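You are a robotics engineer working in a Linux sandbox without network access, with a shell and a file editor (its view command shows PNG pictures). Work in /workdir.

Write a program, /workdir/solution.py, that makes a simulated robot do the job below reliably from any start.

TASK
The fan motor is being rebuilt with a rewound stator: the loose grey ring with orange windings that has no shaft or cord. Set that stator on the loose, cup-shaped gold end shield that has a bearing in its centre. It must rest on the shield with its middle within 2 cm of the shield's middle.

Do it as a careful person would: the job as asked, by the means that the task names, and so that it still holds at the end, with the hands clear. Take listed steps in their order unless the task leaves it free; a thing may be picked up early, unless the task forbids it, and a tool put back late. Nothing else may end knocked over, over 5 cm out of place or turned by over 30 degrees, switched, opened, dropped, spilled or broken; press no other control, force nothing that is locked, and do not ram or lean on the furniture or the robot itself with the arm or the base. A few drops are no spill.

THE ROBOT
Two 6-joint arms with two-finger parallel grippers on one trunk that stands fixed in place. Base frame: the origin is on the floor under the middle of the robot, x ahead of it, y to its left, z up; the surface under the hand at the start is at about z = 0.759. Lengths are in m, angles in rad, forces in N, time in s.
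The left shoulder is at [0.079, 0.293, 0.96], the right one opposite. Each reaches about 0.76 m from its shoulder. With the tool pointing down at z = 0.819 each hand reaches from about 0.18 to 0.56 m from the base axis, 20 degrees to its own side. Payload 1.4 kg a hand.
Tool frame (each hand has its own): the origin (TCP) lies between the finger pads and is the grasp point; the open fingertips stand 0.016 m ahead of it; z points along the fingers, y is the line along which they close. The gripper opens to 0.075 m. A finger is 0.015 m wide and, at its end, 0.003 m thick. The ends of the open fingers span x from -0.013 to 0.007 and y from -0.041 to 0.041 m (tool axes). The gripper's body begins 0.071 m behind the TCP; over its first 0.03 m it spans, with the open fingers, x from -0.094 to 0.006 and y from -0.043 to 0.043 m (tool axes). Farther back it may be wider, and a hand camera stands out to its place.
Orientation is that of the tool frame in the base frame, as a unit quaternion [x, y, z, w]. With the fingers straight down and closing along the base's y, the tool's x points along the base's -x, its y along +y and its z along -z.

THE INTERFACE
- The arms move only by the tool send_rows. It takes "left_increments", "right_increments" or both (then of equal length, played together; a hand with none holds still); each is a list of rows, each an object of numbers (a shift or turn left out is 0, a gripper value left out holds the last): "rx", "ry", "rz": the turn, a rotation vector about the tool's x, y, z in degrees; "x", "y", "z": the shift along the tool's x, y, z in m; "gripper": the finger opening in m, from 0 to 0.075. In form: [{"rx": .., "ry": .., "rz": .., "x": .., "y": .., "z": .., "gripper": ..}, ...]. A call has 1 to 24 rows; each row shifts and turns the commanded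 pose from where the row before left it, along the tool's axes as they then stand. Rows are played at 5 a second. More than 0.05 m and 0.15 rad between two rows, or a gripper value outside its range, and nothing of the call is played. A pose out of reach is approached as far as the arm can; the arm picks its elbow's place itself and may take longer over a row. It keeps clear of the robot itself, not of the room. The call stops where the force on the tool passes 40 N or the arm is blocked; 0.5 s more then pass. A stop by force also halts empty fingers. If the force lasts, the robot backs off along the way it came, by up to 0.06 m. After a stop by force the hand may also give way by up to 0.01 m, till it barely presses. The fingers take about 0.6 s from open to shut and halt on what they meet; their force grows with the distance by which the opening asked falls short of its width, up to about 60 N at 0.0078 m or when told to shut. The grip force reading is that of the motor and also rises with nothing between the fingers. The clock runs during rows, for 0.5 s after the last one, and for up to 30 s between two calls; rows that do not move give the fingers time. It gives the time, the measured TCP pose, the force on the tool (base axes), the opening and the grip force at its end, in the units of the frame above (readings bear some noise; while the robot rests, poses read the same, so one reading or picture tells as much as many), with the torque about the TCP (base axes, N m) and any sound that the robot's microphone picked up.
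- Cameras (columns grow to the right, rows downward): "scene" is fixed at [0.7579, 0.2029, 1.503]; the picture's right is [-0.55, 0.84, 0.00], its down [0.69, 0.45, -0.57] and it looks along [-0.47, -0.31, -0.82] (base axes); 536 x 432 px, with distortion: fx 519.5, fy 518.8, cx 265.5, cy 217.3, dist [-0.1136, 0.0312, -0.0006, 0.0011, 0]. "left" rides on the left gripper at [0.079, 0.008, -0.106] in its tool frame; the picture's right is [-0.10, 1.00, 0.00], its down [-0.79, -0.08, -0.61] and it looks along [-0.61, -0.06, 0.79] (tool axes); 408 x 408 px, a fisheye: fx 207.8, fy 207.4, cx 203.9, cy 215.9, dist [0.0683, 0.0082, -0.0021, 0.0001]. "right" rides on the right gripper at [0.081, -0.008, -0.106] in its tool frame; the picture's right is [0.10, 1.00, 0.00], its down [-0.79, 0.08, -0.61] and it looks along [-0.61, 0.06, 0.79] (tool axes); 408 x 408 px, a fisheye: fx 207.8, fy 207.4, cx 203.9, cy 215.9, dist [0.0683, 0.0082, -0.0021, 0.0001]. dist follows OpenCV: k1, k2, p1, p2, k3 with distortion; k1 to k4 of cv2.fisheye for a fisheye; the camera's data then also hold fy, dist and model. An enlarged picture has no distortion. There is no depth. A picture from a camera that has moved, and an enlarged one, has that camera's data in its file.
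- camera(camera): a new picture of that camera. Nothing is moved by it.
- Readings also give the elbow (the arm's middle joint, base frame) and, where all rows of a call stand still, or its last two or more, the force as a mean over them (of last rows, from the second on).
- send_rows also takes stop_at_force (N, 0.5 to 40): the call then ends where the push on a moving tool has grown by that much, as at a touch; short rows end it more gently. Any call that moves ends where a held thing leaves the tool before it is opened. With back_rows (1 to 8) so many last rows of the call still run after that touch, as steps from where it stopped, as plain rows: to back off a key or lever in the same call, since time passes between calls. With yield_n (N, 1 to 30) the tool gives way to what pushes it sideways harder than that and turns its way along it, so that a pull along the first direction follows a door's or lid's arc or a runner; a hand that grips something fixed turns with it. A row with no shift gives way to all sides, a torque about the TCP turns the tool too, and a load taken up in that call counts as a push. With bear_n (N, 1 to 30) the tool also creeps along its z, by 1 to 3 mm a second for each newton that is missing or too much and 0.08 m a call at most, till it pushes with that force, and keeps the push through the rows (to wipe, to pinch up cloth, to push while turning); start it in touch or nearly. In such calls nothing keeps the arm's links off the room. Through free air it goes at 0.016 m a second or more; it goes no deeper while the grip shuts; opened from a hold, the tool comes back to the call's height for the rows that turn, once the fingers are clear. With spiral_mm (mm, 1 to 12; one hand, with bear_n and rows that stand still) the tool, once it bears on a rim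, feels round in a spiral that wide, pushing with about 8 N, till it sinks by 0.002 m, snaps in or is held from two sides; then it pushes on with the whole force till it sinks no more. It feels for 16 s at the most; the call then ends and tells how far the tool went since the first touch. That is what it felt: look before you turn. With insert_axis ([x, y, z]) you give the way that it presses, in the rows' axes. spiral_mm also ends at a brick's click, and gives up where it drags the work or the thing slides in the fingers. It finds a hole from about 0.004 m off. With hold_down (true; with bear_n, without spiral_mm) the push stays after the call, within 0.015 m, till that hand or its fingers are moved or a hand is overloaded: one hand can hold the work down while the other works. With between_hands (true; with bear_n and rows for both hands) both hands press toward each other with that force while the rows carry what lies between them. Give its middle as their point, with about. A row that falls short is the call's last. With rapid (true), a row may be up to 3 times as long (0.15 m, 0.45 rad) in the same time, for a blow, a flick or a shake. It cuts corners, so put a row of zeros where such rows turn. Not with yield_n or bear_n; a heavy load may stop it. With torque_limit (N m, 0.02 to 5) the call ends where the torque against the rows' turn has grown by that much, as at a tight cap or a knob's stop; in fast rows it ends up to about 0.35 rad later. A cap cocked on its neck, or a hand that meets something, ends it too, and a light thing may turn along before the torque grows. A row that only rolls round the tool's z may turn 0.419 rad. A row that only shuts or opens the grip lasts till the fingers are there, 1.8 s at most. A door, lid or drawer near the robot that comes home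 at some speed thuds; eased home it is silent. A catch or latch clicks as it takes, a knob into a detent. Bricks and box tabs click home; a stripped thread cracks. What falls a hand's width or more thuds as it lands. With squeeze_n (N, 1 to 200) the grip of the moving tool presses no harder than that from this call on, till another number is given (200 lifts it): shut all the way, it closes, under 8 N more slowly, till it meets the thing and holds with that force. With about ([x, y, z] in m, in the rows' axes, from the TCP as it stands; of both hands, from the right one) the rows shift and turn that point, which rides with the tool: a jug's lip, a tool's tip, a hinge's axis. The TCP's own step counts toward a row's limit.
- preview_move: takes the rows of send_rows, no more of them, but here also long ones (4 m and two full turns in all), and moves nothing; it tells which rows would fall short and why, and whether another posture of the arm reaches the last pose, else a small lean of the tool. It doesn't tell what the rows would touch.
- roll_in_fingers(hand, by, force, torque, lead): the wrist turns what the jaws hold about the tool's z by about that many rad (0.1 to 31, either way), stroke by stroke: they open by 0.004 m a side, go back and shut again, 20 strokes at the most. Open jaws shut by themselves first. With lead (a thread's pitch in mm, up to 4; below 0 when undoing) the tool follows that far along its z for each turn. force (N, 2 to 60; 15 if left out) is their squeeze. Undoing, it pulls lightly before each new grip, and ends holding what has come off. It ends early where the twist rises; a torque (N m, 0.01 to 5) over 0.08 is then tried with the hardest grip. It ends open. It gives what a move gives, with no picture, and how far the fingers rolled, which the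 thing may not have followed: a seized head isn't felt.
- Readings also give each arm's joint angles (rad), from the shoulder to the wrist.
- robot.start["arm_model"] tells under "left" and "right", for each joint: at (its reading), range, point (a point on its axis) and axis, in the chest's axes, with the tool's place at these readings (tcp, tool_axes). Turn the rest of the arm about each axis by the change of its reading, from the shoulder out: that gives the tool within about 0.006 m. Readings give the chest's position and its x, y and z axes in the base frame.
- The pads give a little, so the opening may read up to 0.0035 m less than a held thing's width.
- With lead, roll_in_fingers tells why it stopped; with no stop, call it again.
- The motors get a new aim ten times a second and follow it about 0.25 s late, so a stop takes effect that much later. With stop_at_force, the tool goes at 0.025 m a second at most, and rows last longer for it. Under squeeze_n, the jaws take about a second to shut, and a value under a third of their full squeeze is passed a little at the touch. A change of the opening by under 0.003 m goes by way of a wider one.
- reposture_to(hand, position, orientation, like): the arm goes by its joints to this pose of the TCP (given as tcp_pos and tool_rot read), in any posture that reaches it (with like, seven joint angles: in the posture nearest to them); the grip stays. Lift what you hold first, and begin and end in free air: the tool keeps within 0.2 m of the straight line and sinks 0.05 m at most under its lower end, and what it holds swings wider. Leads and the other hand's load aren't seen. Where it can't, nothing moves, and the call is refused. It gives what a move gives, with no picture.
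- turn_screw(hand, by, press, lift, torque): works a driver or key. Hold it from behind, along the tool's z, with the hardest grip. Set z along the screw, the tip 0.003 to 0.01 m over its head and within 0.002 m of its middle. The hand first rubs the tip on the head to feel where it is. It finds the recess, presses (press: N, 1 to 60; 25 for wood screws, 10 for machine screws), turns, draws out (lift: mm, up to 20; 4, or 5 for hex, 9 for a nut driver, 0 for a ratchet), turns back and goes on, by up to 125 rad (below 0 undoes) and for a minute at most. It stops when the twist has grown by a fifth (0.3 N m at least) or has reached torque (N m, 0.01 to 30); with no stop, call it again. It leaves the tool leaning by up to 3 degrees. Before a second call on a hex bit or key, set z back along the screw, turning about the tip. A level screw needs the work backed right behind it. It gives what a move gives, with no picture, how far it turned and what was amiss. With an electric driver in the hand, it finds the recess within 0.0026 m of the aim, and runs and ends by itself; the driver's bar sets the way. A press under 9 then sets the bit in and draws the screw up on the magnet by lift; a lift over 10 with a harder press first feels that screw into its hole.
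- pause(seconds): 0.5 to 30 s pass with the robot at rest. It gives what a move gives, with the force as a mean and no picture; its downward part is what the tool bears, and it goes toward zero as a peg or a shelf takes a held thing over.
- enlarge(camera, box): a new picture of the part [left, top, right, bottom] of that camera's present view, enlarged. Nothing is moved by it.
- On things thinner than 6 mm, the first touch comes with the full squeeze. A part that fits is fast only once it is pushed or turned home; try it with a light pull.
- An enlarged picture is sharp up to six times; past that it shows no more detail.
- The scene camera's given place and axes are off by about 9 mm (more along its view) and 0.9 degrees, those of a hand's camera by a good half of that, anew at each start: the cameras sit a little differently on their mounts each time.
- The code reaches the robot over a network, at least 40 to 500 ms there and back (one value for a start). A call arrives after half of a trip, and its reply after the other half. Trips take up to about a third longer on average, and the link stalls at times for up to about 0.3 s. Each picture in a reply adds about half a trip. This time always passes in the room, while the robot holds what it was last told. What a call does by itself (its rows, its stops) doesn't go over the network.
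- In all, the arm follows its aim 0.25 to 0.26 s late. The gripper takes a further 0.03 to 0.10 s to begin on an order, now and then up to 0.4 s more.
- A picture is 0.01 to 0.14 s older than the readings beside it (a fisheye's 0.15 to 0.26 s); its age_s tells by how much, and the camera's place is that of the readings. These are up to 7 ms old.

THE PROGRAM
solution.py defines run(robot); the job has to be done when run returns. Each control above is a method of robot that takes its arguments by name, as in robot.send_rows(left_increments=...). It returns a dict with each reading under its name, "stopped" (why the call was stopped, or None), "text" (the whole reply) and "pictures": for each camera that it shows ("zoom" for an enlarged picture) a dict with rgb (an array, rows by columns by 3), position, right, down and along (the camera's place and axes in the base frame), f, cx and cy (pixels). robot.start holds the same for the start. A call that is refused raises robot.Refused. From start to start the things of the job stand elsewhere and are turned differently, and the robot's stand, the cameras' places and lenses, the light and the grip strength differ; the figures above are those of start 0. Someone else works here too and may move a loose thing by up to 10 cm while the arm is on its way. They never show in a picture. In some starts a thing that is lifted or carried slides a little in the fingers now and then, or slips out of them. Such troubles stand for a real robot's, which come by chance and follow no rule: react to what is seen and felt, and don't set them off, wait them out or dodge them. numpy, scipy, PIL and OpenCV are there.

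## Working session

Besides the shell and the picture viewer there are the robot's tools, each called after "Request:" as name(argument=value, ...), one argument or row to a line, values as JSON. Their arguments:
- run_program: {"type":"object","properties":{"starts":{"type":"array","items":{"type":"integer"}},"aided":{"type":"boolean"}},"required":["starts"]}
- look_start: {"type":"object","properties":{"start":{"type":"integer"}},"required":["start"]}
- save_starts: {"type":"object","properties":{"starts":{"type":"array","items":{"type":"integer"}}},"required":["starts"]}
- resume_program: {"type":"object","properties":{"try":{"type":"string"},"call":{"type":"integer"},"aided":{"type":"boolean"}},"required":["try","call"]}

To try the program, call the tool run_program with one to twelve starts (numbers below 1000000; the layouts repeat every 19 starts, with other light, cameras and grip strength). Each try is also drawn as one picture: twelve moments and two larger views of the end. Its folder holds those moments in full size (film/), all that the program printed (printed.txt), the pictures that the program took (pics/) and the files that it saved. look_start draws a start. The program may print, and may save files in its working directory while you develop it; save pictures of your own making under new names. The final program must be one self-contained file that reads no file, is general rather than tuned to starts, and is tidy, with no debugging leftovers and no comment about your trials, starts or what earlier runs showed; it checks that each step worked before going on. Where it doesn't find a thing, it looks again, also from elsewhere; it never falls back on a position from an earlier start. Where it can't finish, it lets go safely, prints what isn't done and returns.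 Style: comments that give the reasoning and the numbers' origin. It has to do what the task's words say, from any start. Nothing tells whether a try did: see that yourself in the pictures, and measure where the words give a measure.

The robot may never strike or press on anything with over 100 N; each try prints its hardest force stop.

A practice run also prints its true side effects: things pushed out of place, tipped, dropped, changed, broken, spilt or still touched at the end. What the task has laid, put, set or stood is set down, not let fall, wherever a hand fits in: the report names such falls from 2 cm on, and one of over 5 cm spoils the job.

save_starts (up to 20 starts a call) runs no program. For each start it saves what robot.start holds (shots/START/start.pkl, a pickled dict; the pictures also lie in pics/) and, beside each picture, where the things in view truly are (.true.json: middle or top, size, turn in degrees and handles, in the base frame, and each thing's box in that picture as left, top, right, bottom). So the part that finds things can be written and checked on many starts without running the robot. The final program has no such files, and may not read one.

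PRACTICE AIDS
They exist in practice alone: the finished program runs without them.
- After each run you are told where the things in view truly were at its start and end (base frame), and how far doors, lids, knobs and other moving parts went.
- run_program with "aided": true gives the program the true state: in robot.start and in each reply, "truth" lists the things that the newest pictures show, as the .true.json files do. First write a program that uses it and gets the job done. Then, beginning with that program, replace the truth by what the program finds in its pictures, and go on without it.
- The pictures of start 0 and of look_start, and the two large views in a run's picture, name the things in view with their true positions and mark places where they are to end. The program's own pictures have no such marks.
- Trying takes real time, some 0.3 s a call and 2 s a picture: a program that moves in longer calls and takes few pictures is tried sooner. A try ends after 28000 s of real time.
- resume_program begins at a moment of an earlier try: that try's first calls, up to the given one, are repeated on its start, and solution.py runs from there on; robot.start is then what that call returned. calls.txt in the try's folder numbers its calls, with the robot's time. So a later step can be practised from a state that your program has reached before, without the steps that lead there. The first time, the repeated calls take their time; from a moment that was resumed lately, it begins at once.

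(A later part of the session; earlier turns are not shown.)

View /workdir/dev/a.png

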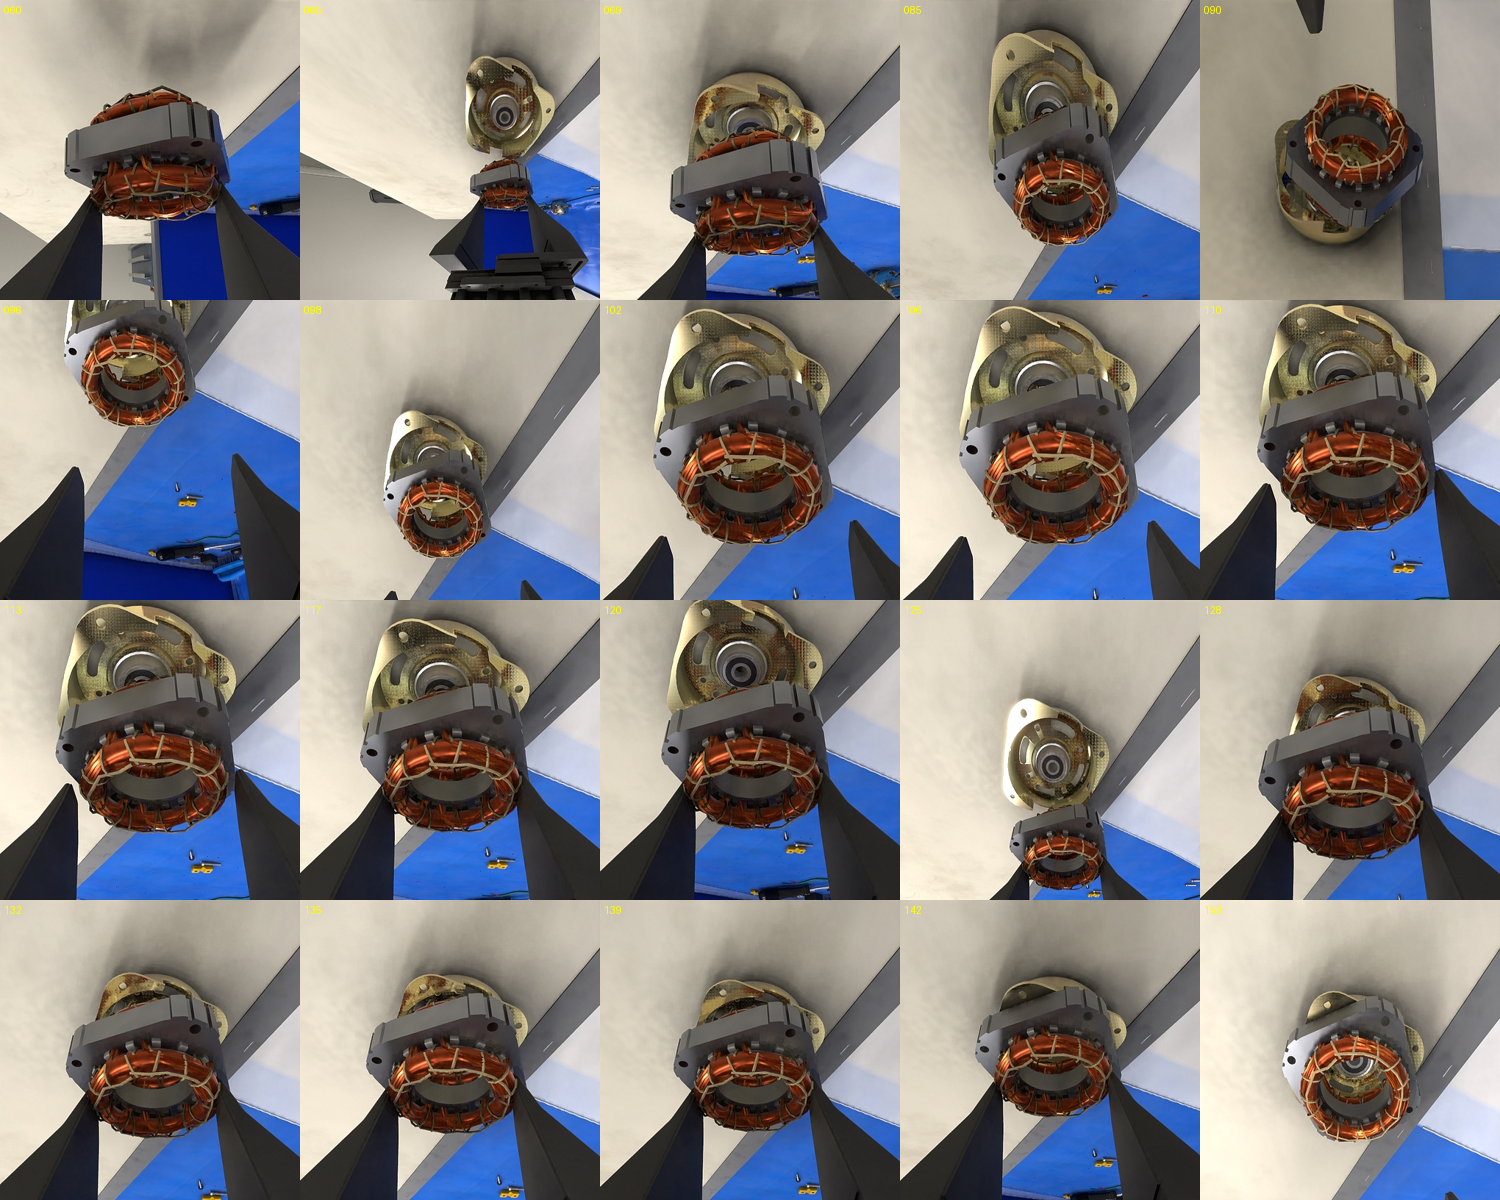

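Request:
run_program(
  starts=[312,313,314,315,316,317,318,319,320,321,322,323],
  aided=false,
)

```text
start 312: the program ran to its end; ended at 98 s after 103 calls; force stops 0; side effects: none; picture: runs/044_start312/film.png
truly, at the start (base frame, m): rewound stator middle [0.232, -0.461, 0.782], turned 142.0 degrees; front end shield middle [0.339, -0.056, 0.771], turned -50.0 degrees; long self-tapping screw middle [0.529, -0.24, 0.763], turned -154.0 degrees; plain yoke clamp middle [0.568, -0.271, 0.763], turned 22.0 degrees
truly, at the end (base frame, m): rewound stator middle [0.341, -0.054, 0.79], turned -119.0 degrees; front end shield middle [0.341, -0.055, 0.771], turned -49.0 degrees; long self-tapping screw middle [0.529, -0.24, 0.763], turned -154.0 degrees; worn bearing middle [0.627, -0.058, 0.763], turned -90.0 degrees; motor screw middle [0.569, -0.253, 0.763], turned 93.0 degrees; plain yoke clamp middle [0.568, -0.271, 0.763], turned 22.0 degrees; motor cover middle [0.714, -0.014, 0.865], turned -3.0 degrees; fibre spacer middle [0.67, -0.265, 0.761], turned -115.0 degrees; motor cowl middle [0.75, -0.044, 0.815], turned -95.0 degrees; right front guard clip middle [0.754, -0.128, 0.815], turned to 90.0 degrees (shut 0.0, open 90.0)
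truly, parts that move: meter switch turns from 0 (shut) to 90 (open) degrees: 0 at the start, 0 to 0 on the way, 0 at the end; right front guard clip turns from 0 (shut) to 90 (open) degrees: 90 at the start, 90 to 90 on the way, 90 at the end
Done: the stator rests in the end shield, 1 mm off its middle.

start 313: the program ran to its end; ended at 179 s after 124 calls; force stops 0; side effects: none; picture: runs/044_start313/film.png
truly, at the start (base frame, m): rewound stator middle [0.231, -0.455, 0.782], turned 165.0 degrees; front end shield middle [0.363, -0.173, 0.771], turned -5.0 degrees; plain yoke clamp middle [0.568, -0.271, 0.763], turned 22.0 degrees; left front guard clip middle [0.648, 0.042, 0.838], turned to 90.0 degrees (shut 0.0, open 90.0); lead ends middle [0.664, -0.418, 0.761], turned -90.0 degrees; cross-head screwdriver middle [0.705, -0.422, 0.771], turned 43.0 degrees; green motor lead middle [0.716, -0.354, 0.768]
truly, at the end (base frame, m): rewound stator middle [0.366, -0.173, 0.79], turned -112.0 degrees; front end shield middle [0.366, -0.172, 0.771], turned -7.0 degrees; long self-tapping screw middle [0.529, -0.241, 0.763], turned -154.0 degrees; motor screw middle [0.569, -0.253, 0.763], turned 93.0 degrees; plain yoke clamp middle [0.568, -0.271, 0.763], turned 22.0 degrees; worn bearing middle [0.627, -0.058, 0.763], turned -90.0 degrees; left front guard clip middle [0.648, 0.042, 0.838], turned to 90.0 degrees (shut 0.0, open 90.0); motor cover middle [0.714, -0.014, 0.865], turned -3.0 degrees; right front guard clip middle [0.754, -0.128, 0.815], turned to 90.0 degrees (shut 0.0, open 90.0); lead ends middle [0.664, -0.418, 0.761], turned -90.0 degrees; green motor lead middle [0.716, -0.354, 0.768]; motor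 cowl middle [0.75, -0.045, 0.815], turned -95.0 degrees; cross-head screwdriver middle [0.705, -0.422, 0.771], turned 43.0 degrees; rear end shield middle [0.776, -0.262, 0.797], turned -91.0 degrees; wound stator middle [0.774, -0.294, 0.797], turned -91.0 degrees; rotor shaft middle [0.775, -0.297, 0.797], turned to 0.0 degrees (shut 0.0, open 360.0)
truly, parts that move: left front guard clip turns from 0 (shut) to 90 (open) degrees: 90 at the start, 90 to 90 on the way, 90 at the end; meter switch turns from 0 (shut) to 90 (open) degrees: 0 at the start, 0 to 0 on the way, 0 at the end; right front guard clip turns from 0 (shut) to 90 (open) degrees: 90 at the start, 90 to 90 on the way, 90 at the end; rotor shaft turns from 0 (shut) to 360 (open) degrees: 0 at the start, 0 to 0 on the way, 0 at the end
Setback: the stator has slid in the fingers.
Done: the stator rests in the end shield, 1 mm off its middle.

start 314: the program ran to its end; ended at 86 s after 71 calls; force stops 0; side effects: none; picture: runs/044_start314/film.png
truly, at the start (base frame, m): rewound stator middle [0.525, -0.15, 0.782], turned -46.0 degrees; front end shield middle [0.457, -0.005, 0.771], turned -10.0 degrees
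truly, at the end (base frame, m): rewound stator middle [0.46, -0.003, 0.79], turned -30.0 degrees; front end shield middle [0.46, -0.004, 0.771], turned -11.0 degrees; plain yoke clamp middle [0.699, 0.175, 0.763], turned 67.0 degrees
truly, parts that move: left front guard clip turns from 0 (shut) to 90 (open) degrees: 90 at the start, 90 to 90 on the way, 90 at the end
Done: the stator rests in the end shield, 1 mm off its middle.

start 315: the program ran to its end; ended at 79 s after 74 calls; force stops 0; side effects: none; picture: runs/044_start315/film.png
truly, at the start (base frame, m): rewound stator middle [0.542, -0.175, 0.782], turned -168.0 degrees; front end shield middle [0.448, 0.051, 0.771], turned -177.0 degrees; plain yoke clamp middle [0.629, 0.175, 0.763], turned 67.0 degrees; worn bearing middle [0.52, 0.367, 0.763], turned -45.0 degrees
truly, at the end (base frame, m): rewound stator middle [0.452, 0.053, 0.79], turned -140.0 degrees; front end shield middle [0.451, 0.053, 0.771], turned -179.0 degrees; long self-tapping screw middle [0.58, 0.169, 0.763], turned -109.0 degrees; motor screw middle [0.617, 0.188, 0.763], turned 138.0 degrees; plain yoke clamp middle [0.629, 0.175, 0.763], turned 67.0 degrees; fibre spacer middle [0.697, 0.251, 0.761], turned -70.0 degrees; worn bearing middle [0.52, 0.367, 0.763], turned -45.0 degrees; lead ends middle [0.8, 0.139, 0.761], turned -45.0 degrees; green motor lead middle [0.792, 0.221, 0.768]; left front guard clip middle [0.464, 0.453, 0.838], turned to 90.0 degrees (shut 0.0, open 90.0); cross-head screwdriver middle [0.832, 0.164, 0.771], turned 88.0 degrees; steel-bushed yoke clamp middle [0.838, 0.056, 0.763], turned 5.0 degrees; motor cover middle [0.55, 0.46, 0.865], turned 42.0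 degrees; rear end shield middle [0.769, 0.328, 0.797], turned -46.0 degrees; wound stator middle [0.791, 0.305, 0.797], turned -46.0 degrees; rotor shaft middle [0.794, 0.303, 0.797], turned to 0.0 degrees (shut 0.0, open 360.0)
truly, parts that move: left front guard clip turns from 0 (shut) to 90 (open) degrees: 90 at the start, 90 to 90 on the way, 90 at the end; meter switch turns from 0 (shut) to 90 (open) degrees: 0 at the start, 0 to 0 on the way, 0 at the end; right front guard clip turns from 0 (shut) to 90 (open) degrees: 90 at the start, 90 to 90 on the way, 90 at the end; rotor shaft turns from 0 (shut) to 360 (open) degrees: 0 at the start, 0 to 0 on the way, 0 at the end
Done: the stator rests in the end shield, 1 mm off its middle.

start 316: the program ran to its end; ended at 83 s after 75 calls; force stops 0; side effects: none; picture: runs/044_start316/film.png
truly, at the start (base frame, m): rewound stator middle [0.62, -0.037, 0.782], turned 9.0 degrees; front end shield middle [0.39, 0.036, 0.771], turned 50.0 degrees
truly, at the end (base frame, m): rewound stator middle [0.394, 0.039, 0.79], turned 29.0 degrees; front end shield middle [0.393, 0.038, 0.771], turned 48.0 degrees; long self-tapping screw middle [0.65, 0.169, 0.763], turned -109.0 degrees; motor screw middle [0.687, 0.189, 0.763], turned 138.0 degrees; plain yoke clamp middle [0.699, 0.175, 0.763], turned 67.0 degrees; worn bearing middle [0.59, 0.367, 0.763], turned -45.0 degrees; left front guard clip middle [0.534, 0.453, 0.838], turned to 90.0 degrees (shut 0.0, open 90.0)
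truly, parts that move: rotor shaft turns from 0 (shut) to 360 (open) degrees: 0 at the start, 0 to 0 on the way, 0 at the end; meter switch turns from 0 (shut) to 90 (open) degrees: 0 at the start, 0 to 0 on the way, 0 at the end; left front guard clip turns from 0 (shut) to 90 (open) degrees: 90 at the start, 90 to 90 on the way, 90 at the end
Done: the stator rests in the end shield, 2 mm off its middle.

start 317: the program ran to its end; ended at 72 s after 74 calls; force stops 0; side effects: none; picture: runs/044_start317/film.png
truly, at the start (base frame, m): rewound stator middle [0.456, -0.07, 0.782], turned -48.0 degrees; front end shield middle [0.414, 0.11, 0.771], turned -16.0 degrees; left front guard clip middle [0.464, 0.453, 0.838], turned to 90.0 degrees (shut 0.0, open 90.0); long self-tapping screw middle [0.58, 0.169, 0.763], turned -109.0 degrees; worn bearing middle [0.52, 0.367, 0.763], turned -45.0 degrees; motor screw middle [0.617, 0.188, 0.763], turned 138.0 degrees; plain yoke clamp middle [0.629, 0.175, 0.763], turned 67.0 degrees; motor cover middle [0.55, 0.46, 0.865], turned 42.0 degrees
truly, at the end (base frame, m): rewound stator middle [0.417, 0.107, 0.79], turned -31.0 degrees; front end shield middle [0.417, 0.108, 0.771], turned -16.0 degrees; long self-tapping screw middle [0.58, 0.169, 0.763], turned -109.0 degrees; motor screw middle [0.617, 0.188, 0.763], turned 138.0 degrees; plain yoke clamp middle [0.629, 0.175, 0.763], turned 67.0 degrees; worn bearing middle [0.52, 0.367, 0.763], turned -45.0 degrees; left front guard clip middle [0.464, 0.453, 0.838], turned to 90.0 degrees (shut 0.0, open 90.0); motor cover middle [0.55, 0.46, 0.865], turned 42.0 degrees; motor cowl middle [0.597, 0.464, 0.815], turned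 -50.0 degrees; green motor lead middle [0.792, 0.221, 0.768]; rear end shield middle [0.769, 0.328, 0.797], turned -46.0 degrees; cross-head screwdriver middle [0.832, 0.164, 0.771], turned 88.0 degrees; wound stator middle [0.791, 0.305, 0.797], turned -46.0 degrees; rotor shaft middle [0.794, 0.303, 0.797], turned to 0.0 degrees (shut 0.0, open 360.0)
truly, parts that move: left front guard clip turns from 0 (shut) to 90 (open) degrees: 90 at the start, 90 to 90 on the way, 90 at the end; right front guard clip turns from 0 (shut) to 90 (open) degrees: 90 at the start, 90 to 90 on the way, 90 at the end; rotor shaft turns from 0 (shut) to 360 (open) degrees: 0 at the start, 0 to 0 on the way, 0 at the end
Done: the stator rests in the end shield, 0 mm off its middle.

start 318: the program ran to its end; ended at 94 s after 78 calls; force stops 0; side effects: none; picture: runs/044_start318/film.png
truly, at the start (base frame, m): rewound stator middle [0.575, -0.176, 0.782], turned -75.0 degrees; front end shield middle [0.401, 0.084, 0.771], turned 141.0 degrees; motor screw middle [0.617, 0.188, 0.763], turned 138.0 degrees; plain yoke clamp middle [0.629, 0.175, 0.763], turned 67.0 degrees; worn bearing middle [0.52, 0.367, 0.763], turned -45.0 degrees; left front guard clip middle [0.464, 0.453, 0.838], turned to 90.0 degrees (shut 0.0, open 90.0); motor cover middle [0.55, 0.46, 0.865], turned 42.0 degrees
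truly, at the end (base frame, m): rewound stator middle [0.403, 0.086, 0.79], turned -45.0 degrees; front end shield middle [0.403, 0.085, 0.771], turned 142.0 degrees; long self-tapping screw middle [0.58, 0.169, 0.763], turned -109.0 degrees; motor screw middle [0.617, 0.188, 0.763], turned 138.0 degrees; plain yoke clamp middle [0.629, 0.175, 0.763], turned 67.0 degrees; worn bearing middle [0.52, 0.367, 0.763], turned -45.0 degrees; left front guard clip middle [0.464, 0.453, 0.838], turned to 90.0 degrees (shut 0.0, open 90.0); motor cover middle [0.55, 0.46, 0.865], turned 42.0 degrees; right front guard clip middle [0.659, 0.407, 0.815], turned to 90.0 degrees (shut 0.0, open 90.0); green motor lead middle [0.792, 0.221, 0.768]; motor cowl middle [0.597, 0.464, 0.815], turned -50.0 degrees
truly, parts that move: left front guard clip turns from 0 (shut) to 90 (open) degrees: 90 at the start, 90 to 90 on the way, 90 at the end; meter switch turns from 0 (shut) to 90 (open) degrees: 0 at the start, 0 to 0 on the way, 0 at the end; right front guard clip turns from 0 (shut) to 90 (open) degrees: 90 at the start, 90 to 90 on the way, 90 at the end; rotor shaft turns from 0 (shut) to 360 (open) degrees: 0 at the start, 0 to 0 on the way, 0 at the end
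Done: the stator rests in the end shield, 1 mm off its middle.

start 319: the program ran to its end; ended at 86 s after 72 calls; force stops 0; side effects: none; picture: runs/044_start319/film.png
truly, at the start (base frame, m): rewound stator middle [0.561, -0.097, 0.782], turned 175.0 degrees; front end shield middle [0.439, -0.056, 0.771], turned 83.0 degrees; long self-tapping screw middle [0.58, 0.169, 0.763], turned -109.0 degrees; motor screw middle [0.617, 0.188, 0.763], turned 138.0 degrees; plain yoke clamp middle [0.629, 0.175, 0.763], turned 67.0 degrees; worn bearing middle [0.52, 0.367, 0.763], turned -45.0 degrees; left front guard clip middle [0.464, 0.453, 0.838], turned to 90.0 degrees (shut 0.0, open 90.0); motor cover middle [0.55, 0.46, 0.865], turned 42.0 degrees
truly, at the end (base frame, m): rewound stator middle [0.444, -0.054, 0.79], turned -176.0 degrees; front end shield middle [0.443, -0.054, 0.771], turned 80.0 degrees; long self-tapping screw middle [0.58, 0.169, 0.763], turned -109.0 degrees; plain yoke clamp middle [0.629, 0.175, 0.763], turned 67.0 degrees; motor screw middle [0.617, 0.188, 0.763], turned 138.0 degrees; left front guard clip middle [0.464, 0.453, 0.838], turned to 90.0 degrees (shut 0.0, open 90.0); lead ends middle [0.8, 0.139, 0.761], turned -45.0 degrees
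truly, parts that move: left front guard clip turns from 0 (shut) to 90 (open) degrees: 90 at the start, 90 to 90 on the way, 90 at the end; meter switch turns from 0 (shut) to 90 (open) degrees: 0 at the start, 0 to 0 on the way, 0 at the end
Done: the stator rests in the end shield, 1 mm off its middle.

start 320: the program ran to its end; ended at 91 s after 76 calls; force stops 0; side effects: none; picture: runs/044_start320/film.png
truly, at the start (base frame, m): rewound stator middle [0.483, -0.083, 0.782], turned 155.0 degrees; front end shield middle [0.38, 0.218, 0.771], turned -130.0 degrees; left front guard clip middle [0.499, 0.488, 0.838], turned to 90.0 degrees (shut 0.0, open 90.0); worn bearing middle [0.555, 0.402, 0.763], turned -45.0 degrees; plain yoke clamp middle [0.664, 0.21, 0.763], turned 67.0 degrees; motor cover middle [0.585, 0.495, 0.865], turned 42.0 degrees; motor cowl middle [0.633, 0.499, 0.815], turned -50.0 degrees
truly, at the end (base frame, m): rewound stator middle [0.389, 0.215, 0.79], turned -176.0 degrees; front end shield middle [0.388, 0.216, 0.771], turned -132.0 degrees; long self-tapping screw middle [0.615, 0.204, 0.763], turned -109.0 degrees; left front guard clip middle [0.499, 0.488, 0.838], turned to 90.0 degrees (shut 0.0, open 90.0); motor screw middle [0.652, 0.224, 0.763], turned 138.0 degrees; plain yoke clamp middle [0.664, 0.21, 0.763], turned 67.0 degrees; motor cover middle [0.585, 0.495, 0.865], turned 42.0 degrees; fibre spacer middle [0.732, 0.286, 0.761], turned -70.0 degrees; motor screw middle [0.68, 0.429, 0.763], turned 148.0 degrees; motor screw middle [0.699, 0.423, 0.763], turned -22.0 degrees; rear fan guard middle [0.621, 0.565, 0.835], turned -44.0 degrees; fan yoke middle [0.622,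 0.562, 0.817], turned -7.0 degrees; fan propeller middle [0.699, 0.553, 0.841], turned 17.0 degrees; front fan guard middle [0.633, 0.568, 0.785], turned -48.0 degrees
truly, parts that move: left front guard clip turns from 0 (shut) to 90 (open) degrees: 90 at the start, 90 to 90 on the way, 90 at the end; right front guard clip turns from 0 (shut) to 90 (open) degrees: 90 at the start, 90 to 90 on the way, 90 at the end
Done: the stator rests in the end shield, 2 mm off its middle.

start 321: the program ran to its end; ended at 111 s after 89 calls; force stops 0; side effects: none; picture: runs/044_start321/film.png
truly, at the start (base frame, m): rewound stator middle [0.619, -0.123, 0.782], turned 120.0 degrees; front end shield middle [0.359, 0.016, 0.771], turned 76.0 degrees; plain yoke clamp middle [0.629, 0.175, 0.763], turned 67.0 degrees; worn bearing middle [0.52, 0.367, 0.763], turned -45.0 degrees; left front guard clip middle [0.464, 0.453, 0.838], turned to 90.0 degrees (shut 0.0, open 90.0)
truly, at the end (base frame, m): rewound stator middle [0.366, 0.023, 0.79], turned 152.0 degrees; front end shield middle [0.365, 0.023, 0.771], turned 77.0 degrees; long self-tapping screw middle [0.58, 0.169, 0.763], turned -109.0 degrees; motor screw middle [0.617, 0.188, 0.763], turned 138.0 degrees; plain yoke clamp middle [0.629, 0.175, 0.763], turned 67.0 degrees; worn bearing middle [0.52, 0.367, 0.763], turned -45.0 degrees; left front guard clip middle [0.464, 0.453, 0.838], turned to 90.0 degrees (shut 0.0, open 90.0)
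truly, parts that move: left front guard clip turns from 0 (shut) to 90 (open) degrees: 90 at the start, 90 to 90 on the way, 90 at the end; meter switch turns from 0 (shut) to 90 (open) degrees: 0 at the start, 0 to 0 on the way, 0 at the end
Done: the stator rests in the end shield, 1 mm off its middle.

start 322: the program ran to its end; ended at 75 s after 72 calls; force stops 0; side effects: none; picture: runs/044_start322/film.png
truly, at the start (base frame, m): rewound stator middle [0.547, -0.032, 0.782], turned 139.0 degrees; front end shield middle [0.447, 0.065, 0.771], turned 24.0 degrees; motor screw middle [0.652, 0.224, 0.763], turned 138.0 degrees; plain yoke clamp middle [0.664, 0.21, 0.763], turned 67.0 degrees; worn bearing middle [0.555, 0.402, 0.763], turned -45.0 degrees; left front guard clip middle [0.499, 0.488, 0.838], turned to 90.0 degrees (shut 0.0, open 90.0)
truly, at the end (base frame, m): rewound stator middle [0.449, 0.067, 0.79], turned 150.0 degrees; front end shield middle [0.449, 0.067, 0.771], turned 22.0 degrees; long self-tapping screw middle [0.615, 0.204, 0.763], turned -109.0 degrees; motor screw middle [0.652, 0.224, 0.763], turned 138.0 degrees; plain yoke clamp middle [0.664, 0.21, 0.763], turned 67.0 degrees; worn bearing middle [0.555, 0.402, 0.763], turned -45.0 degrees; lead ends middle [0.836, 0.174, 0.761], turned -45.0 degrees; left front guard clip middle [0.499, 0.488, 0.838], turned to 90.0 degrees (shut 0.0, open 90.0); green motor lead middle [0.827, 0.257, 0.768]
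truly, parts that move: left front guard clip turns from 0 (shut) to 90 (open) degrees: 90 at the start, 90 to 90 on the way, 90 at the end; right front guard clip turns from 0 (shut) to 90 (open) degrees: 90 at the start, 90 to 90 on the way, 90 at the end; rotor shaft turns from 0 (shut) to 360 (open) degrees: 0 at the start, 0 to 0 on the way, 0 at the end
Done: the stator rests in the end shield, 0 mm off its middle.

start 323: the program ran to its end; ended at 90 s after 76 calls; force stops 0; side effects: none; picture: runs/044_start323/film.png
truly, at the start (base frame, m): rewound stator middle [0.558, -0.098, 0.782], turned 14.0 degrees; front end shield middle [0.45, 0.059, 0.771], turned 143.0 degrees; left front guard clip middle [0.464, 0.453, 0.838], turned to 90.0 degrees (shut 0.0, open 90.0)
truly, at the end (base frame, m): rewound stator middle [0.453, 0.061, 0.79], turned 42.0 degrees; front end shield middle [0.452, 0.06, 0.771], turned 146.0 degrees; long self-tapping screw middle [0.58, 0.169, 0.763], turned -109.0 degrees; motor screw middle [0.617, 0.188, 0.763], turned 138.0 degrees; plain yoke clamp middle [0.629, 0.175, 0.763], turned 67.0 degrees; left front guard clip middle [0.464, 0.453, 0.838], turned to 90.0 degrees (shut 0.0, open 90.0); green motor lead middle [0.792, 0.221, 0.768]; cross-head screwdriver middle [0.832, 0.164, 0.771], turned 88.0 degrees; steel-bushed yoke clamp middle [0.838, 0.056, 0.763], turned 5.0 degrees; motor cover middle [0.55, 0.46, 0.865], turned 42.0 degrees; rear end shield middle [0.769, 0.328, 0.797], turned -46.0 degrees; wound stator middle [0.791, 0.305, 0.797], turned -46.0 degrees; rotor shaft middle [0.794, 0.303, 0.797], turned to 0.0 degrees (shut 0.0, open 360.0); motor cowl middle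 [0.597, 0.464, 0.815], turned -50.0 degrees
truly, parts that move: left front guard clip turns from 0 (shut) to 90 (open) degrees: 90 at the start, 90 to 90 on the way, 90 at the end; meter switch turns from 0 (shut) to 90 (open) degrees: 0 at the start, 0 to 0 on the way, 0 at the end; rotor shaft turns from 0 (shut) to 360 (open) degrees: 0 at the start, 0 to 0 on the way, 0 at the end; right front guard clip turns from 0 (shut) to 90 (open) degrees: 90 at the start, 90 to 90 on the way, 90 at the end
Done: the stator rests in the end shield, 2 mm off its middle.
```

Request:
run_program(
  starts=[407,438,469,512,543,574,605,636,667,698,729,760],
  aided=false,
)

```text
start 407: the program ran to its end; ended at 83 s after 79 calls; force stops 0; side effects: none; picture: runs/045_start407/film.png
truly, at the start (base frame, m): rewound stator middle [0.232, -0.461, 0.782], turned 141.0 degrees; front end shield middle [0.339, -0.056, 0.771], turned -50.0 degrees; plain yoke clamp middle [0.568, -0.271, 0.763], turned 22.0 degrees; steel-bushed yoke clamp middle [0.632, -0.504, 0.763], turned -40.0 degrees; lead ends middle [0.664, -0.418, 0.761], turned -90.0 degrees; left front guard clip middle [0.648, 0.042, 0.838], turned to 90.0 degrees (shut 0.0, open 90.0); cross-head screwdriver middle [0.705, -0.422, 0.771], turned 43.0 degrees; green motor lead middle [0.716, -0.354, 0.768]; motor cover middle [0.714, -0.014, 0.865], turned -3.0 degrees; base cap middle [0.726, -0.471, 0.764], turned -90.0 degrees
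truly, at the end (base frame, m): rewound stator middle [0.343, -0.055, 0.79], turned -101.0 degrees; front end shield middle [0.342, -0.055, 0.771], turned -52.0 degrees; long self-tapping screw middle [0.529, -0.241, 0.763], turned -154.0 degrees; worn bearing middle [0.627, -0.058, 0.763], turned -90.0 degrees; motor screw middle [0.569, -0.253, 0.763], turned 93.0 degrees; left front guard clip middle [0.648, 0.042, 0.838], turned to 90.0 degrees (shut 0.0, open 90.0); plain yoke clamp middle [0.568, -0.271, 0.763], turned 22.0 degrees; motor cover middle [0.714, -0.014, 0.865], turned -3.0 degrees; fibre spacer middle [0.67, -0.265, 0.761], turned -115.0 degrees; motor cowl middle [0.75, -0.045, 0.815], turned -95.0 degrees; right front guard clip middle [0.754, -0.128, 0.815], turned to 90.0 degrees (shut 0.0, open 90.0); motor screw middle [0.744, -0.146, 0.763], turned -67.0 degrees
truly, parts that move: left front guard clip turns from 0 (shut) to 90 (open) degrees: 90 at the start, 90 to 90 on the way, 90 at the end; meter switch turns from 0 (shut) to 90 (open) degrees: 0 at the start, 0 to 0 on the way, 0 at the end; right front guard clip turns from 0 (shut) to 90 (open) degrees: 90 at the start, 90 to 90 on the way, 90 at the end
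Done: the stator rests in the end shield, 1 mm off its middle.

start 438: the program ran to its end; ended at 76 s after 67 calls; force stops 0; side effects: none; picture: runs/045_start438/film.png
truly, at the start (base frame, m): rewound stator middle [0.268, -0.387, 0.782], turned 124.0 degrees; front end shield middle [0.309, -0.171, 0.771], turned -149.0 degrees; plain yoke clamp middle [0.568, -0.271, 0.763], turned 22.0 degrees; motor screw middle [0.569, -0.253, 0.763], turned 93.0 degrees; left front guard clip middle [0.648, 0.042, 0.838], turned to 90.0 degrees (shut 0.0, open 90.0)
truly, at the end (base frame, m): rewound stator middle [0.31, -0.17, 0.79], turned 177.0 degrees; front end shield middle [0.31, -0.17, 0.771], turned -149.0 degrees; long self-tapping screw middle [0.529, -0.24, 0.763], turned -154.0 degrees; motor screw middle [0.569, -0.253, 0.763], turned 93.0 degrees; plain yoke clamp middle [0.568, -0.271, 0.763], turned 22.0 degrees; worn bearing middle [0.627, -0.058, 0.763], turned -90.0 degrees; left front guard clip middle [0.648, 0.042, 0.838], turned to 90.0 degrees (shut 0.0, open 90.0); motor cover middle [0.714, -0.014, 0.865], turned -3.0 degrees
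truly, parts that move: left front guard clip turns from 0 (shut) to 90 (open) degrees: 90 at the start, 90 to 90 on the way, 90 at the end; rotor shaft turns from 0 (shut) to 360 (open) degrees: 0 at the start, 0 to 0 on the way, 0 at the end
Done: the stator rests in the end shield, 1 mm off its middle.

start 469: the program ran to its end; ended at 86 s after 75 calls; force stops 0; side effects: none; picture: runs/045_start469/film.png
truly, at the start (base frame, m): rewound stator middle [0.456, -0.07, 0.782], turned -48.0 degrees; front end shield middle [0.414, 0.11, 0.771], turned -16.0 degrees; long self-tapping screw middle [0.579, 0.169, 0.763], turned -109.0 degrees; left front guard clip middle [0.464, 0.453, 0.838], turned to 90.0 degrees (shut 0.0, open 90.0); worn bearing middle [0.519, 0.367, 0.763], turned -45.0 degrees; motor screw middle [0.616, 0.189, 0.763], turned 138.0 degrees; plain yoke clamp middle [0.629, 0.175, 0.763], turned 67.0 degrees; motor cover middle [0.55, 0.46, 0.865], turned 42.0 degrees; motor cowl middle [0.597, 0.464, 0.815], turned -50.0 degrees; rear fan guard middle [0.586, 0.529, 0.835], turned -44.0 degrees; fan yoke middle [0.586, 0.527, 0.817], turned -6.0 degrees
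truly, at the end (base frame, m): rewound stator middle [0.417, 0.108, 0.79], turned -34.0 degrees; front end shield middle [0.416, 0.109, 0.771], turned -17.0 degrees; long self-tapping screw middle [0.579, 0.169, 0.763], turned -109.0 degrees; motor screw middle [0.616, 0.189, 0.763], turned 138.0 degrees; plain yoke clamp middle [0.629, 0.175, 0.763], turned 67.0 degrees; worn bearing middle [0.519, 0.367, 0.763], turned -45.0 degrees; left front guard clip middle [0.464, 0.453, 0.838], turned to 90.0 degrees (shut 0.0, open 90.0); motor cover middle [0.55, 0.46, 0.865], turned 42.0 degrees; motor cowl middle [0.597, 0.464, 0.815], turned -50.0 degrees; rear end shield middle [0.769, 0.328, 0.797], turned -46.0 degrees; cross-head screwdriver middle [0.832, 0.165, 0.771], turned 88.0 degrees; wound stator middle [0.79, 0.305, 0.797], turned -46.0 degrees
truly, parts that move: left front guard clip turns from 0 (shut) to 90 (open) degrees: 90 at the start, 90 to 90 on the way, 90 at the end; right front guard clip turns from 0 (shut) to 90 (open) degrees: 90 at the start, 90 to 90 on the way, 90 at the end
Done: the stator rests in the end shield, 0 mm off its middle.

start 512: the program ran to its end; ended at 91 s after 64 calls; force stops 0; side effects: none; picture: runs/045_start512/film.png
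truly, at the start (base frame, m): rewound stator middle [0.547, -0.032, 0.782], turned 139.0 degrees; front end shield middle [0.447, 0.065, 0.771], turned 24.0 degrees; left front guard clip middle [0.499, 0.488, 0.838], turned to 90.0 degrees (shut 0.0, open 90.0); plain yoke clamp middle [0.664, 0.21, 0.763], turned 67.0 degrees; motor cover middle [0.585, 0.495, 0.865], turned 42.0 degrees; motor cowl middle [0.633, 0.499, 0.815], turned -50.0 degrees
truly, at the end (base frame, m): rewound stator middle [0.451, 0.068, 0.79], turned 151.0 degrees; front end shield middle [0.45, 0.068, 0.771], turned 22.0 degrees; long self-tapping screw middle [0.615, 0.204, 0.763], turned -109.0 degrees; motor screw middle [0.652, 0.224, 0.763], turned 138.0 degrees; plain yoke clamp middle [0.664, 0.21, 0.763], turned 67.0 degrees; left front guard clip middle [0.499, 0.488, 0.838], turned to 90.0 degrees (shut 0.0, open 90.0); green motor lead middle [0.827, 0.257, 0.768]; cross-head screwdriver middle [0.868, 0.2, 0.771], turned 88.0 degrees
truly, parts that move: left front guard clip turns from 0 (shut) to 90 (open) degrees: 90 at the start, 90 to 90 on the way, 90 at the end; rotor shaft turns from 0 (shut) to 360 (open) degrees: 0 at the start, 0 to 0 on the way, 0 at the end; right front guard clip turns from 0 (shut) to 90 (open) degrees: 90 at the start, 90 to 90 on the way, 90 at the end
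Done: the stator rests in the end shield, 1 mm off its middle.

start 543: the program ran to its end; ended at 79 s after 68 calls; force stops 0; side effects: none; picture: runs/045_start543/film.png
truly, at the start (base frame, m): rewound stator middle [0.542, -0.175, 0.782], turned -168.0 degrees; front end shield middle [0.448, 0.051, 0.771], turned -177.0 degrees; plain yoke clamp middle [0.629, 0.175, 0.763], turned 67.0 degrees; left front guard clip middle [0.464, 0.453, 0.838], turned to 90.0 degrees (shut 0.0, open 90.0)
truly, at the end (base frame, m): rewound stator middle [0.451, 0.054, 0.79], turned -142.0 degrees; front end shield middle [0.45, 0.053, 0.771], turned -179.0 degrees; long self-tapping screw middle [0.58, 0.169, 0.763], turned -109.0 degrees; motor screw middle [0.617, 0.188, 0.763], turned 138.0 degrees; plain yoke clamp middle [0.629, 0.175, 0.763], turned 67.0 degrees; left front guard clip middle [0.464, 0.453, 0.838], turned to 90.0 degrees (shut 0.0, open 90.0); green motor lead middle [0.792, 0.221, 0.768]; cross-head screwdriver middle [0.832, 0.164, 0.771], turned 88.0 degrees; steel-bushed yoke clamp middle [0.838, 0.056, 0.763], turned 5.0 degrees; motor cover middle [0.55, 0.46, 0.865], turned 42.0 degrees; rear end shield middle [0.769, 0.328, 0.797], turned -46.0 degrees; wound stator middle [0.791, 0.305, 0.797], turned -46.0 degrees; rotor shaft middle [0.794, 0.303, 0.797], turned to 0.0 degrees (shut 0.0, open 360.0)
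truly, parts that move: left front guard clip turns from 0 (shut) to 90 (open) degrees: 90 at the start, 90 to 90 on the way, 90 at the end; rotor shaft turns from 0 (shut) to 360 (open) degrees: 0 at the start, 0 to 0 on the way, 0 at the end; right front guard clip turns from 0 (shut) to 90 (open) degrees: 90 at the start, 90 to 90 on the way, 90 at the end
Done: the stator rests in the end shield, 1 mm off its middle.

start 574: the program ran to its end; ended at 238 s after 160 calls; force stops 0; side effects: none; picture: runs/045_start574/film.png
truly, at the start (base frame, m): rewound stator middle [0.274, -0.399, 0.782], turned 143.0 degrees; front end shield middle [0.248, -0.113, 0.771], turned 42.0 degrees; long self-tapping screw middle [0.529, -0.241, 0.763], turned -154.0 degrees; plain yoke clamp middle [0.568, -0.271, 0.763], turned 22.0 degrees; steel-bushed yoke clamp middle [0.632, -0.504, 0.763], turned -40.0 degrees; cross-head screwdriver middle [0.705, -0.422, 0.771], turned 43.0 degrees
truly, at the end (base frame, m): rewound stator middle [0.249, -0.111, 0.79], turned -146.0 degrees; front end shield middle [0.249, -0.111, 0.771], turned 43.0 degrees; long self-tapping screw middle [0.529, -0.241, 0.763], turned -154.0 degrees; motor screw middle [0.569, -0.253, 0.763], turned 93.0 degrees; plain yoke clamp middle [0.568, -0.271, 0.763], turned 22.0 degrees
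truly, parts that move: meter switch turns from 0 (shut) to 90 (open) degrees: 0 at the start, 0 to 0 on the way, 0 at the end
Setback: the right arm does not reach on with this grip.
Done: the stator rests in the end shield, 2 mm off its middle.

start 605: the program ran to its end; ended at 121 s after 82 calls; force stops 0; side effects: none; picture: runs/045_start605/film.png
truly, at the start (base frame, m): rewound stator middle [0.483, -0.083, 0.782], turned 155.0 degrees; front end shield middle [0.38, 0.218, 0.771], turned -130.0 degrees; long self-tapping screw middle [0.615, 0.204, 0.763], turned -109.0 degrees; left front guard clip middle [0.499, 0.488, 0.838], turned to 90.0 degrees (shut 0.0, open 90.0); worn bearing middle [0.555, 0.402, 0.763], turned -45.0 degrees; plain yoke clamp middle [0.664, 0.21, 0.763], turned 67.0 degrees
truly, at the end (base frame, m): rewound stator middle [0.384, 0.216, 0.79], turned -178.0 degrees; front end shield middle [0.383, 0.217, 0.771], turned -132.0 degrees; long self-tapping screw middle [0.615, 0.204, 0.763], turned -109.0 degrees; left front guard clip middle [0.499, 0.488, 0.838], turned to 90.0 degrees (shut 0.0, open 90.0); motor screw middle [0.652, 0.224, 0.763], turned 138.0 degrees; plain yoke clamp middle [0.664, 0.21, 0.763], turned 67.0 degrees; motor cover middle [0.585, 0.495, 0.865], turned 42.0 degrees; rear fan guard middle [0.621, 0.565, 0.835], turned -44.0 degrees; fan yoke middle [0.622, 0.562, 0.817], turned -7.0 degrees
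truly, parts that move: left front guard clip turns from 0 (shut) to 90 (open) degrees: 90 at the start, 90 to 90 on the way, 90 at the end; rotor shaft turns from 0 (shut) to 360 (open) degrees: 0 at the start, 0 to 0 on the way, 0 at the end
Done: the stator rests in the end shield, 0 mm off its middle.

start 636: the program ran to its end; ended at 164 s after 135 calls; force stops 0; side effects: none; picture: runs/045_start636/film.png
truly, at the start (base frame, m): rewound stator middle [0.231, -0.455, 0.782], turned 165.0 degrees; front end shield middle [0.363, -0.173, 0.771], turned -5.0 degrees; plain yoke clamp middle [0.568, -0.271, 0.763], turned 22.0 degrees; worn bearing middle [0.627, -0.058, 0.763], turned -90.0 degrees
truly, at the end (base frame, m): rewound stator middle [0.366, -0.173, 0.79], turned -109.0 degrees; front end shield middle [0.365, -0.173, 0.771], turned -4.0 degrees; long self-tapping screw middle [0.529, -0.24, 0.763], turned -154.0 degrees; plain yoke clamp middle [0.568, -0.271, 0.763], turned 22.0 degrees; left front guard clip middle [0.648, 0.042, 0.838], turned to 90.0 degrees (shut 0.0, open 90.0); motor cover middle [0.714, -0.014, 0.865], turned -3.0 degrees; green motor lead middle [0.716, -0.353, 0.768]; motor cowl middle [0.75, -0.044, 0.815], turned -95.0 degrees; cross-head screwdriver middle [0.705, -0.422, 0.771], turned 43.0 degrees; rear end shield middle [0.776, -0.262, 0.797], turned -91.0 degrees; wound stator middle [0.775, -0.293, 0.797], turned -91.0 degrees; rotor shaft middle [0.775, -0.297, 0.797], turned to 0.0 degrees (shut 0.0, open 360.0); steel-bushed yoke clamp middle [0.632, -0.504, 0.763], turned -40.0 degrees
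truly, parts that move: meter switch turns from 0 (shut) to 90 (open) degrees: 0 at the start, 0 to 0 on the way, 0 at the end; left front guard clip turns from 0 (shut) to 90 (open) degrees: 90 at the start, 90 to 90 on the way, 90 at the end; rotor shaft turns from 0 (shut) to 360 (open) degrees: 0 at the start, 0 to 0 on the way, 0 at the end
Setback: the stator has slid in the fingers.
Done: the stator rests in the end shield, 1 mm off its middle.

start 667: the program ran to its end; ended at 183 s after 125 calls; force stops 0; side effects: none; picture: runs/045_start667/film.png
truly, at the start (base frame, m): rewound stator middle [0.625, -0.107, 0.782], turned 2.0 degrees; front end shield middle [0.359, 0.123, 0.771], turned -68.0 degrees; plain yoke clamp middle [0.664, 0.211, 0.763], turned 67.0 degrees; worn bearing middle [0.555, 0.402, 0.763], turned -45.0 degrees; left front guard clip middle [0.499, 0.488, 0.838], turned to 90.0 degrees (shut 0.0, open 90.0)
truly, at the end (base frame, m): rewound stator middle [0.355, 0.124, 0.79], turned 38.0 degrees; front end shield middle [0.354, 0.123, 0.771], turned -67.0 degrees; long self-tapping screw middle [0.615, 0.204, 0.763], turned -109.0 degrees; motor screw middle [0.652, 0.224, 0.763], turned 138.0 degrees; plain yoke clamp middle [0.664, 0.211, 0.763], turned 67.0 degrees; worn bearing middle [0.555, 0.402, 0.763], turned -45.0 degrees; left front guard clip middle [0.499, 0.488, 0.838], turned to 90.0 degrees (shut 0.0, open 90.0); motor cover middle [0.585, 0.495, 0.865], turned 42.0 degrees
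truly, parts that move: left front guard clip turns from 0 (shut) to 90 (open) degrees: 90 at the start, 90 to 90 on the way, 90 at the end; meter switch turns from 0 (shut) to 90 (open) degrees: 0 at the start, 0 to 0 on the way, 0 at the end; right front guard clip turns from 0 (shut) to 90 (open) degrees: 90 at the start, 90 to 90 on the way, 90 at the end
Setback: the stator has slid in the fingers.
Setback: the stator does not lie flat in the end shield.
Done: the stator rests in the end shield, 3 mm off its middle.

start 698: the program ran to its end; ended at 85 s after 84 calls; force stops 0; side effects: none; picture: runs/045_start698/film.png
truly, at the start (base frame, m): rewound stator middle [0.575, -0.176, 0.782], turned -75.0 degrees; front end shield middle [0.401, 0.084, 0.771], turned 141.0 degrees; motor screw middle [0.616, 0.189, 0.763], turned 138.0 degrees
truly, at the end (base frame, m): rewound stator middle [0.404, 0.087, 0.79], turned -40.0 degrees; front end shield middle [0.404, 0.087, 0.771], turned 141.0 degrees; long self-tapping screw middle [0.579, 0.169, 0.763], turned -109.0 degrees; motor screw middle [0.616, 0.189, 0.763], turned 138.0 degrees; plain yoke clamp middle [0.629, 0.175, 0.763], turned 67.0 degrees; worn bearing middle [0.519, 0.367, 0.763], turned -45.0 degrees; left front guard clip middle [0.464, 0.453, 0.838], turned to 90.0 degrees (shut 0.0, open 90.0); motor cover middle [0.55, 0.46, 0.865], turned 42.0 degrees; motor screw middle [0.645, 0.394, 0.763], turned 148.0 degrees; right front guard clip middle [0.659, 0.408, 0.815], turned to 90.0 degrees (shut 0.0, open 90.0); motor screw middle [0.664, 0.388, 0.763], turned -22.0 degrees; green motor lead middle [0.792, 0.221, 0.768]; motor cowl middle [0.597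, 0.464, 0.815], turned -50.0 degrees
truly, parts that move: left front guard clip turns from 0 (shut) to 90 (open) degrees: 90 at the start, 90 to 90 on the way, 90 at the end; meter switch turns from 0 (shut) to 90 (open) degrees: 0 at the start, 0 to 0 on the way, 0 at the end; right front guard clip turns from 0 (shut) to 90 (open) degrees: 90 at the start, 90 to 90 on the way, 90 at the end; rotor shaft turns from 0 (shut) to 360 (open) degrees: 0 at the start, 0 to 0 on the way, 0 at the end
Done: the stator rests in the end shield, 2 mm off its middle.

start 729: the program ran to its end; ended at 170 s after 95 calls; force stops 0; side effects: none; picture: runs/045_start729/film.png
truly, at the start (base frame, m): rewound stator middle [0.215, -0.377, 0.782], turned 171.0 degrees; front end shield middle [0.259, -0.176, 0.771], turned -155.0 degrees; plain yoke clamp middle [0.568, -0.271, 0.763], turned 22.0 degrees; left front guard clip middle [0.648, 0.042, 0.838], turned to 90.0 degrees (shut 0.0, open 90.0); cross-head screwdriver middle [0.705, -0.422, 0.771], turned 43.0 degrees; meter switch middle [0.516, -0.76, 0.782], turned to 0.0 degrees (shut 0.0, open 90.0)
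truly, at the end (base frame, m): rewound stator middle [0.258, -0.178, 0.79], turned -128.0 degrees; front end shield middle [0.258, -0.178, 0.771], turned -154.0 degrees; plain yoke clamp middle [0.568, -0.271, 0.763], turned 22.0 degrees
truly, parts that move: left front guard clip turns from 0 (shut) to 90 (open) degrees: 90 at the start, 90 to 90 on the way, 90 at the end; meter switch turns from 0 (shut) to 90 (open) degrees: 0 at the start, 0 to 0 on the way, 0 at the end
Done: the stator rests in the end shield, 2 mm off its middle.

start 760: the program ran to its end; ended at 99 s after 73 calls; force stops 0; side effects: none; picture: runs/045_start760/film.png
truly, at the start (base frame, m): rewound stator middle [0.558, -0.098, 0.782], turned 14.0 degrees; front end shield middle [0.45, 0.059, 0.771], turned 143.0 degrees; long self-tapping screw middle [0.58, 0.169, 0.763], turned -109.0 degrees; motor screw middle [0.617, 0.188, 0.763], turned 138.0 degrees; plain yoke clamp middle [0.629, 0.175, 0.763], turned 67.0 degrees; worn bearing middle [0.52, 0.367, 0.763], turned -45.0 degrees; left front guard clip middle [0.464, 0.453, 0.838], turned to 90.0 degrees (shut 0.0, open 90.0); motor cover middle [0.55, 0.46, 0.865], turned 42.0 degrees; fibre spacer middle [0.697, 0.251, 0.761], turned -70.0 degrees
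truly, at the end (base frame, m): rewound stator middle [0.453, 0.061, 0.79], turned 32.0 degrees; front end shield middle [0.453, 0.061, 0.771], turned 141.0 degrees; long self-tapping screw middle [0.58, 0.169, 0.763], turned -109.0 degrees; motor screw middle [0.617, 0.188, 0.763], turned 138.0 degrees; plain yoke clamp middle [0.629, 0.175, 0.763], turned 67.0 degrees; fibre spacer middle [0.697, 0.251, 0.761], turned -70.0 degrees; worn bearing middle [0.52, 0.367, 0.763], turned -45.0 degrees; left front guard clip middle [0.464, 0.453, 0.838], turned to 90.0 degrees (shut 0.0, open 90.0); green motor lead middle [0.792, 0.221, 0.768]; cross-head screwdriver middle [0.832, 0.164, 0.771], turned 88.0 degrees; motor screw middle [0.645, 0.393, 0.763], turned 148.0 degrees; steel-bushed yoke clamp middle [0.838, 0.056, 0.763], turned 5.0 degrees; motor cover middle [0.55, 0.46, 0.865], turned 42.0 degrees; motor screw middle [0.664, 0.388, 0.763], turned -22.0 degrees; right front guard clip middle [0.659, 0.407, 0.815], turned to 90.0 degrees (shut 0.0, open 90.0); rear end shield middle [0.769, 0.328, 0.797], turned -46.0 degrees
truly, parts that move: left front guard clip turns from 0 (shut) to 90 (open) degrees: 90 at the start, 90 to 90 on the way, 90 at the end; meter switch turns from 0 (shut) to 90 (open) degrees: 0 at the start, 0 to 0 on the way, 0 at the end; rotor shaft turns from 0 (shut) to 360 (open) degrees: 0 at the start, 0 to 0 on the way, 0 at the end; right front guard clip turns from 0 (shut) to 90 (open) degrees: 90 at the start, 90 to 90 on the way, 90 at the end
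Done: the stator rests in the end shield, 1 mm off its middle.
```

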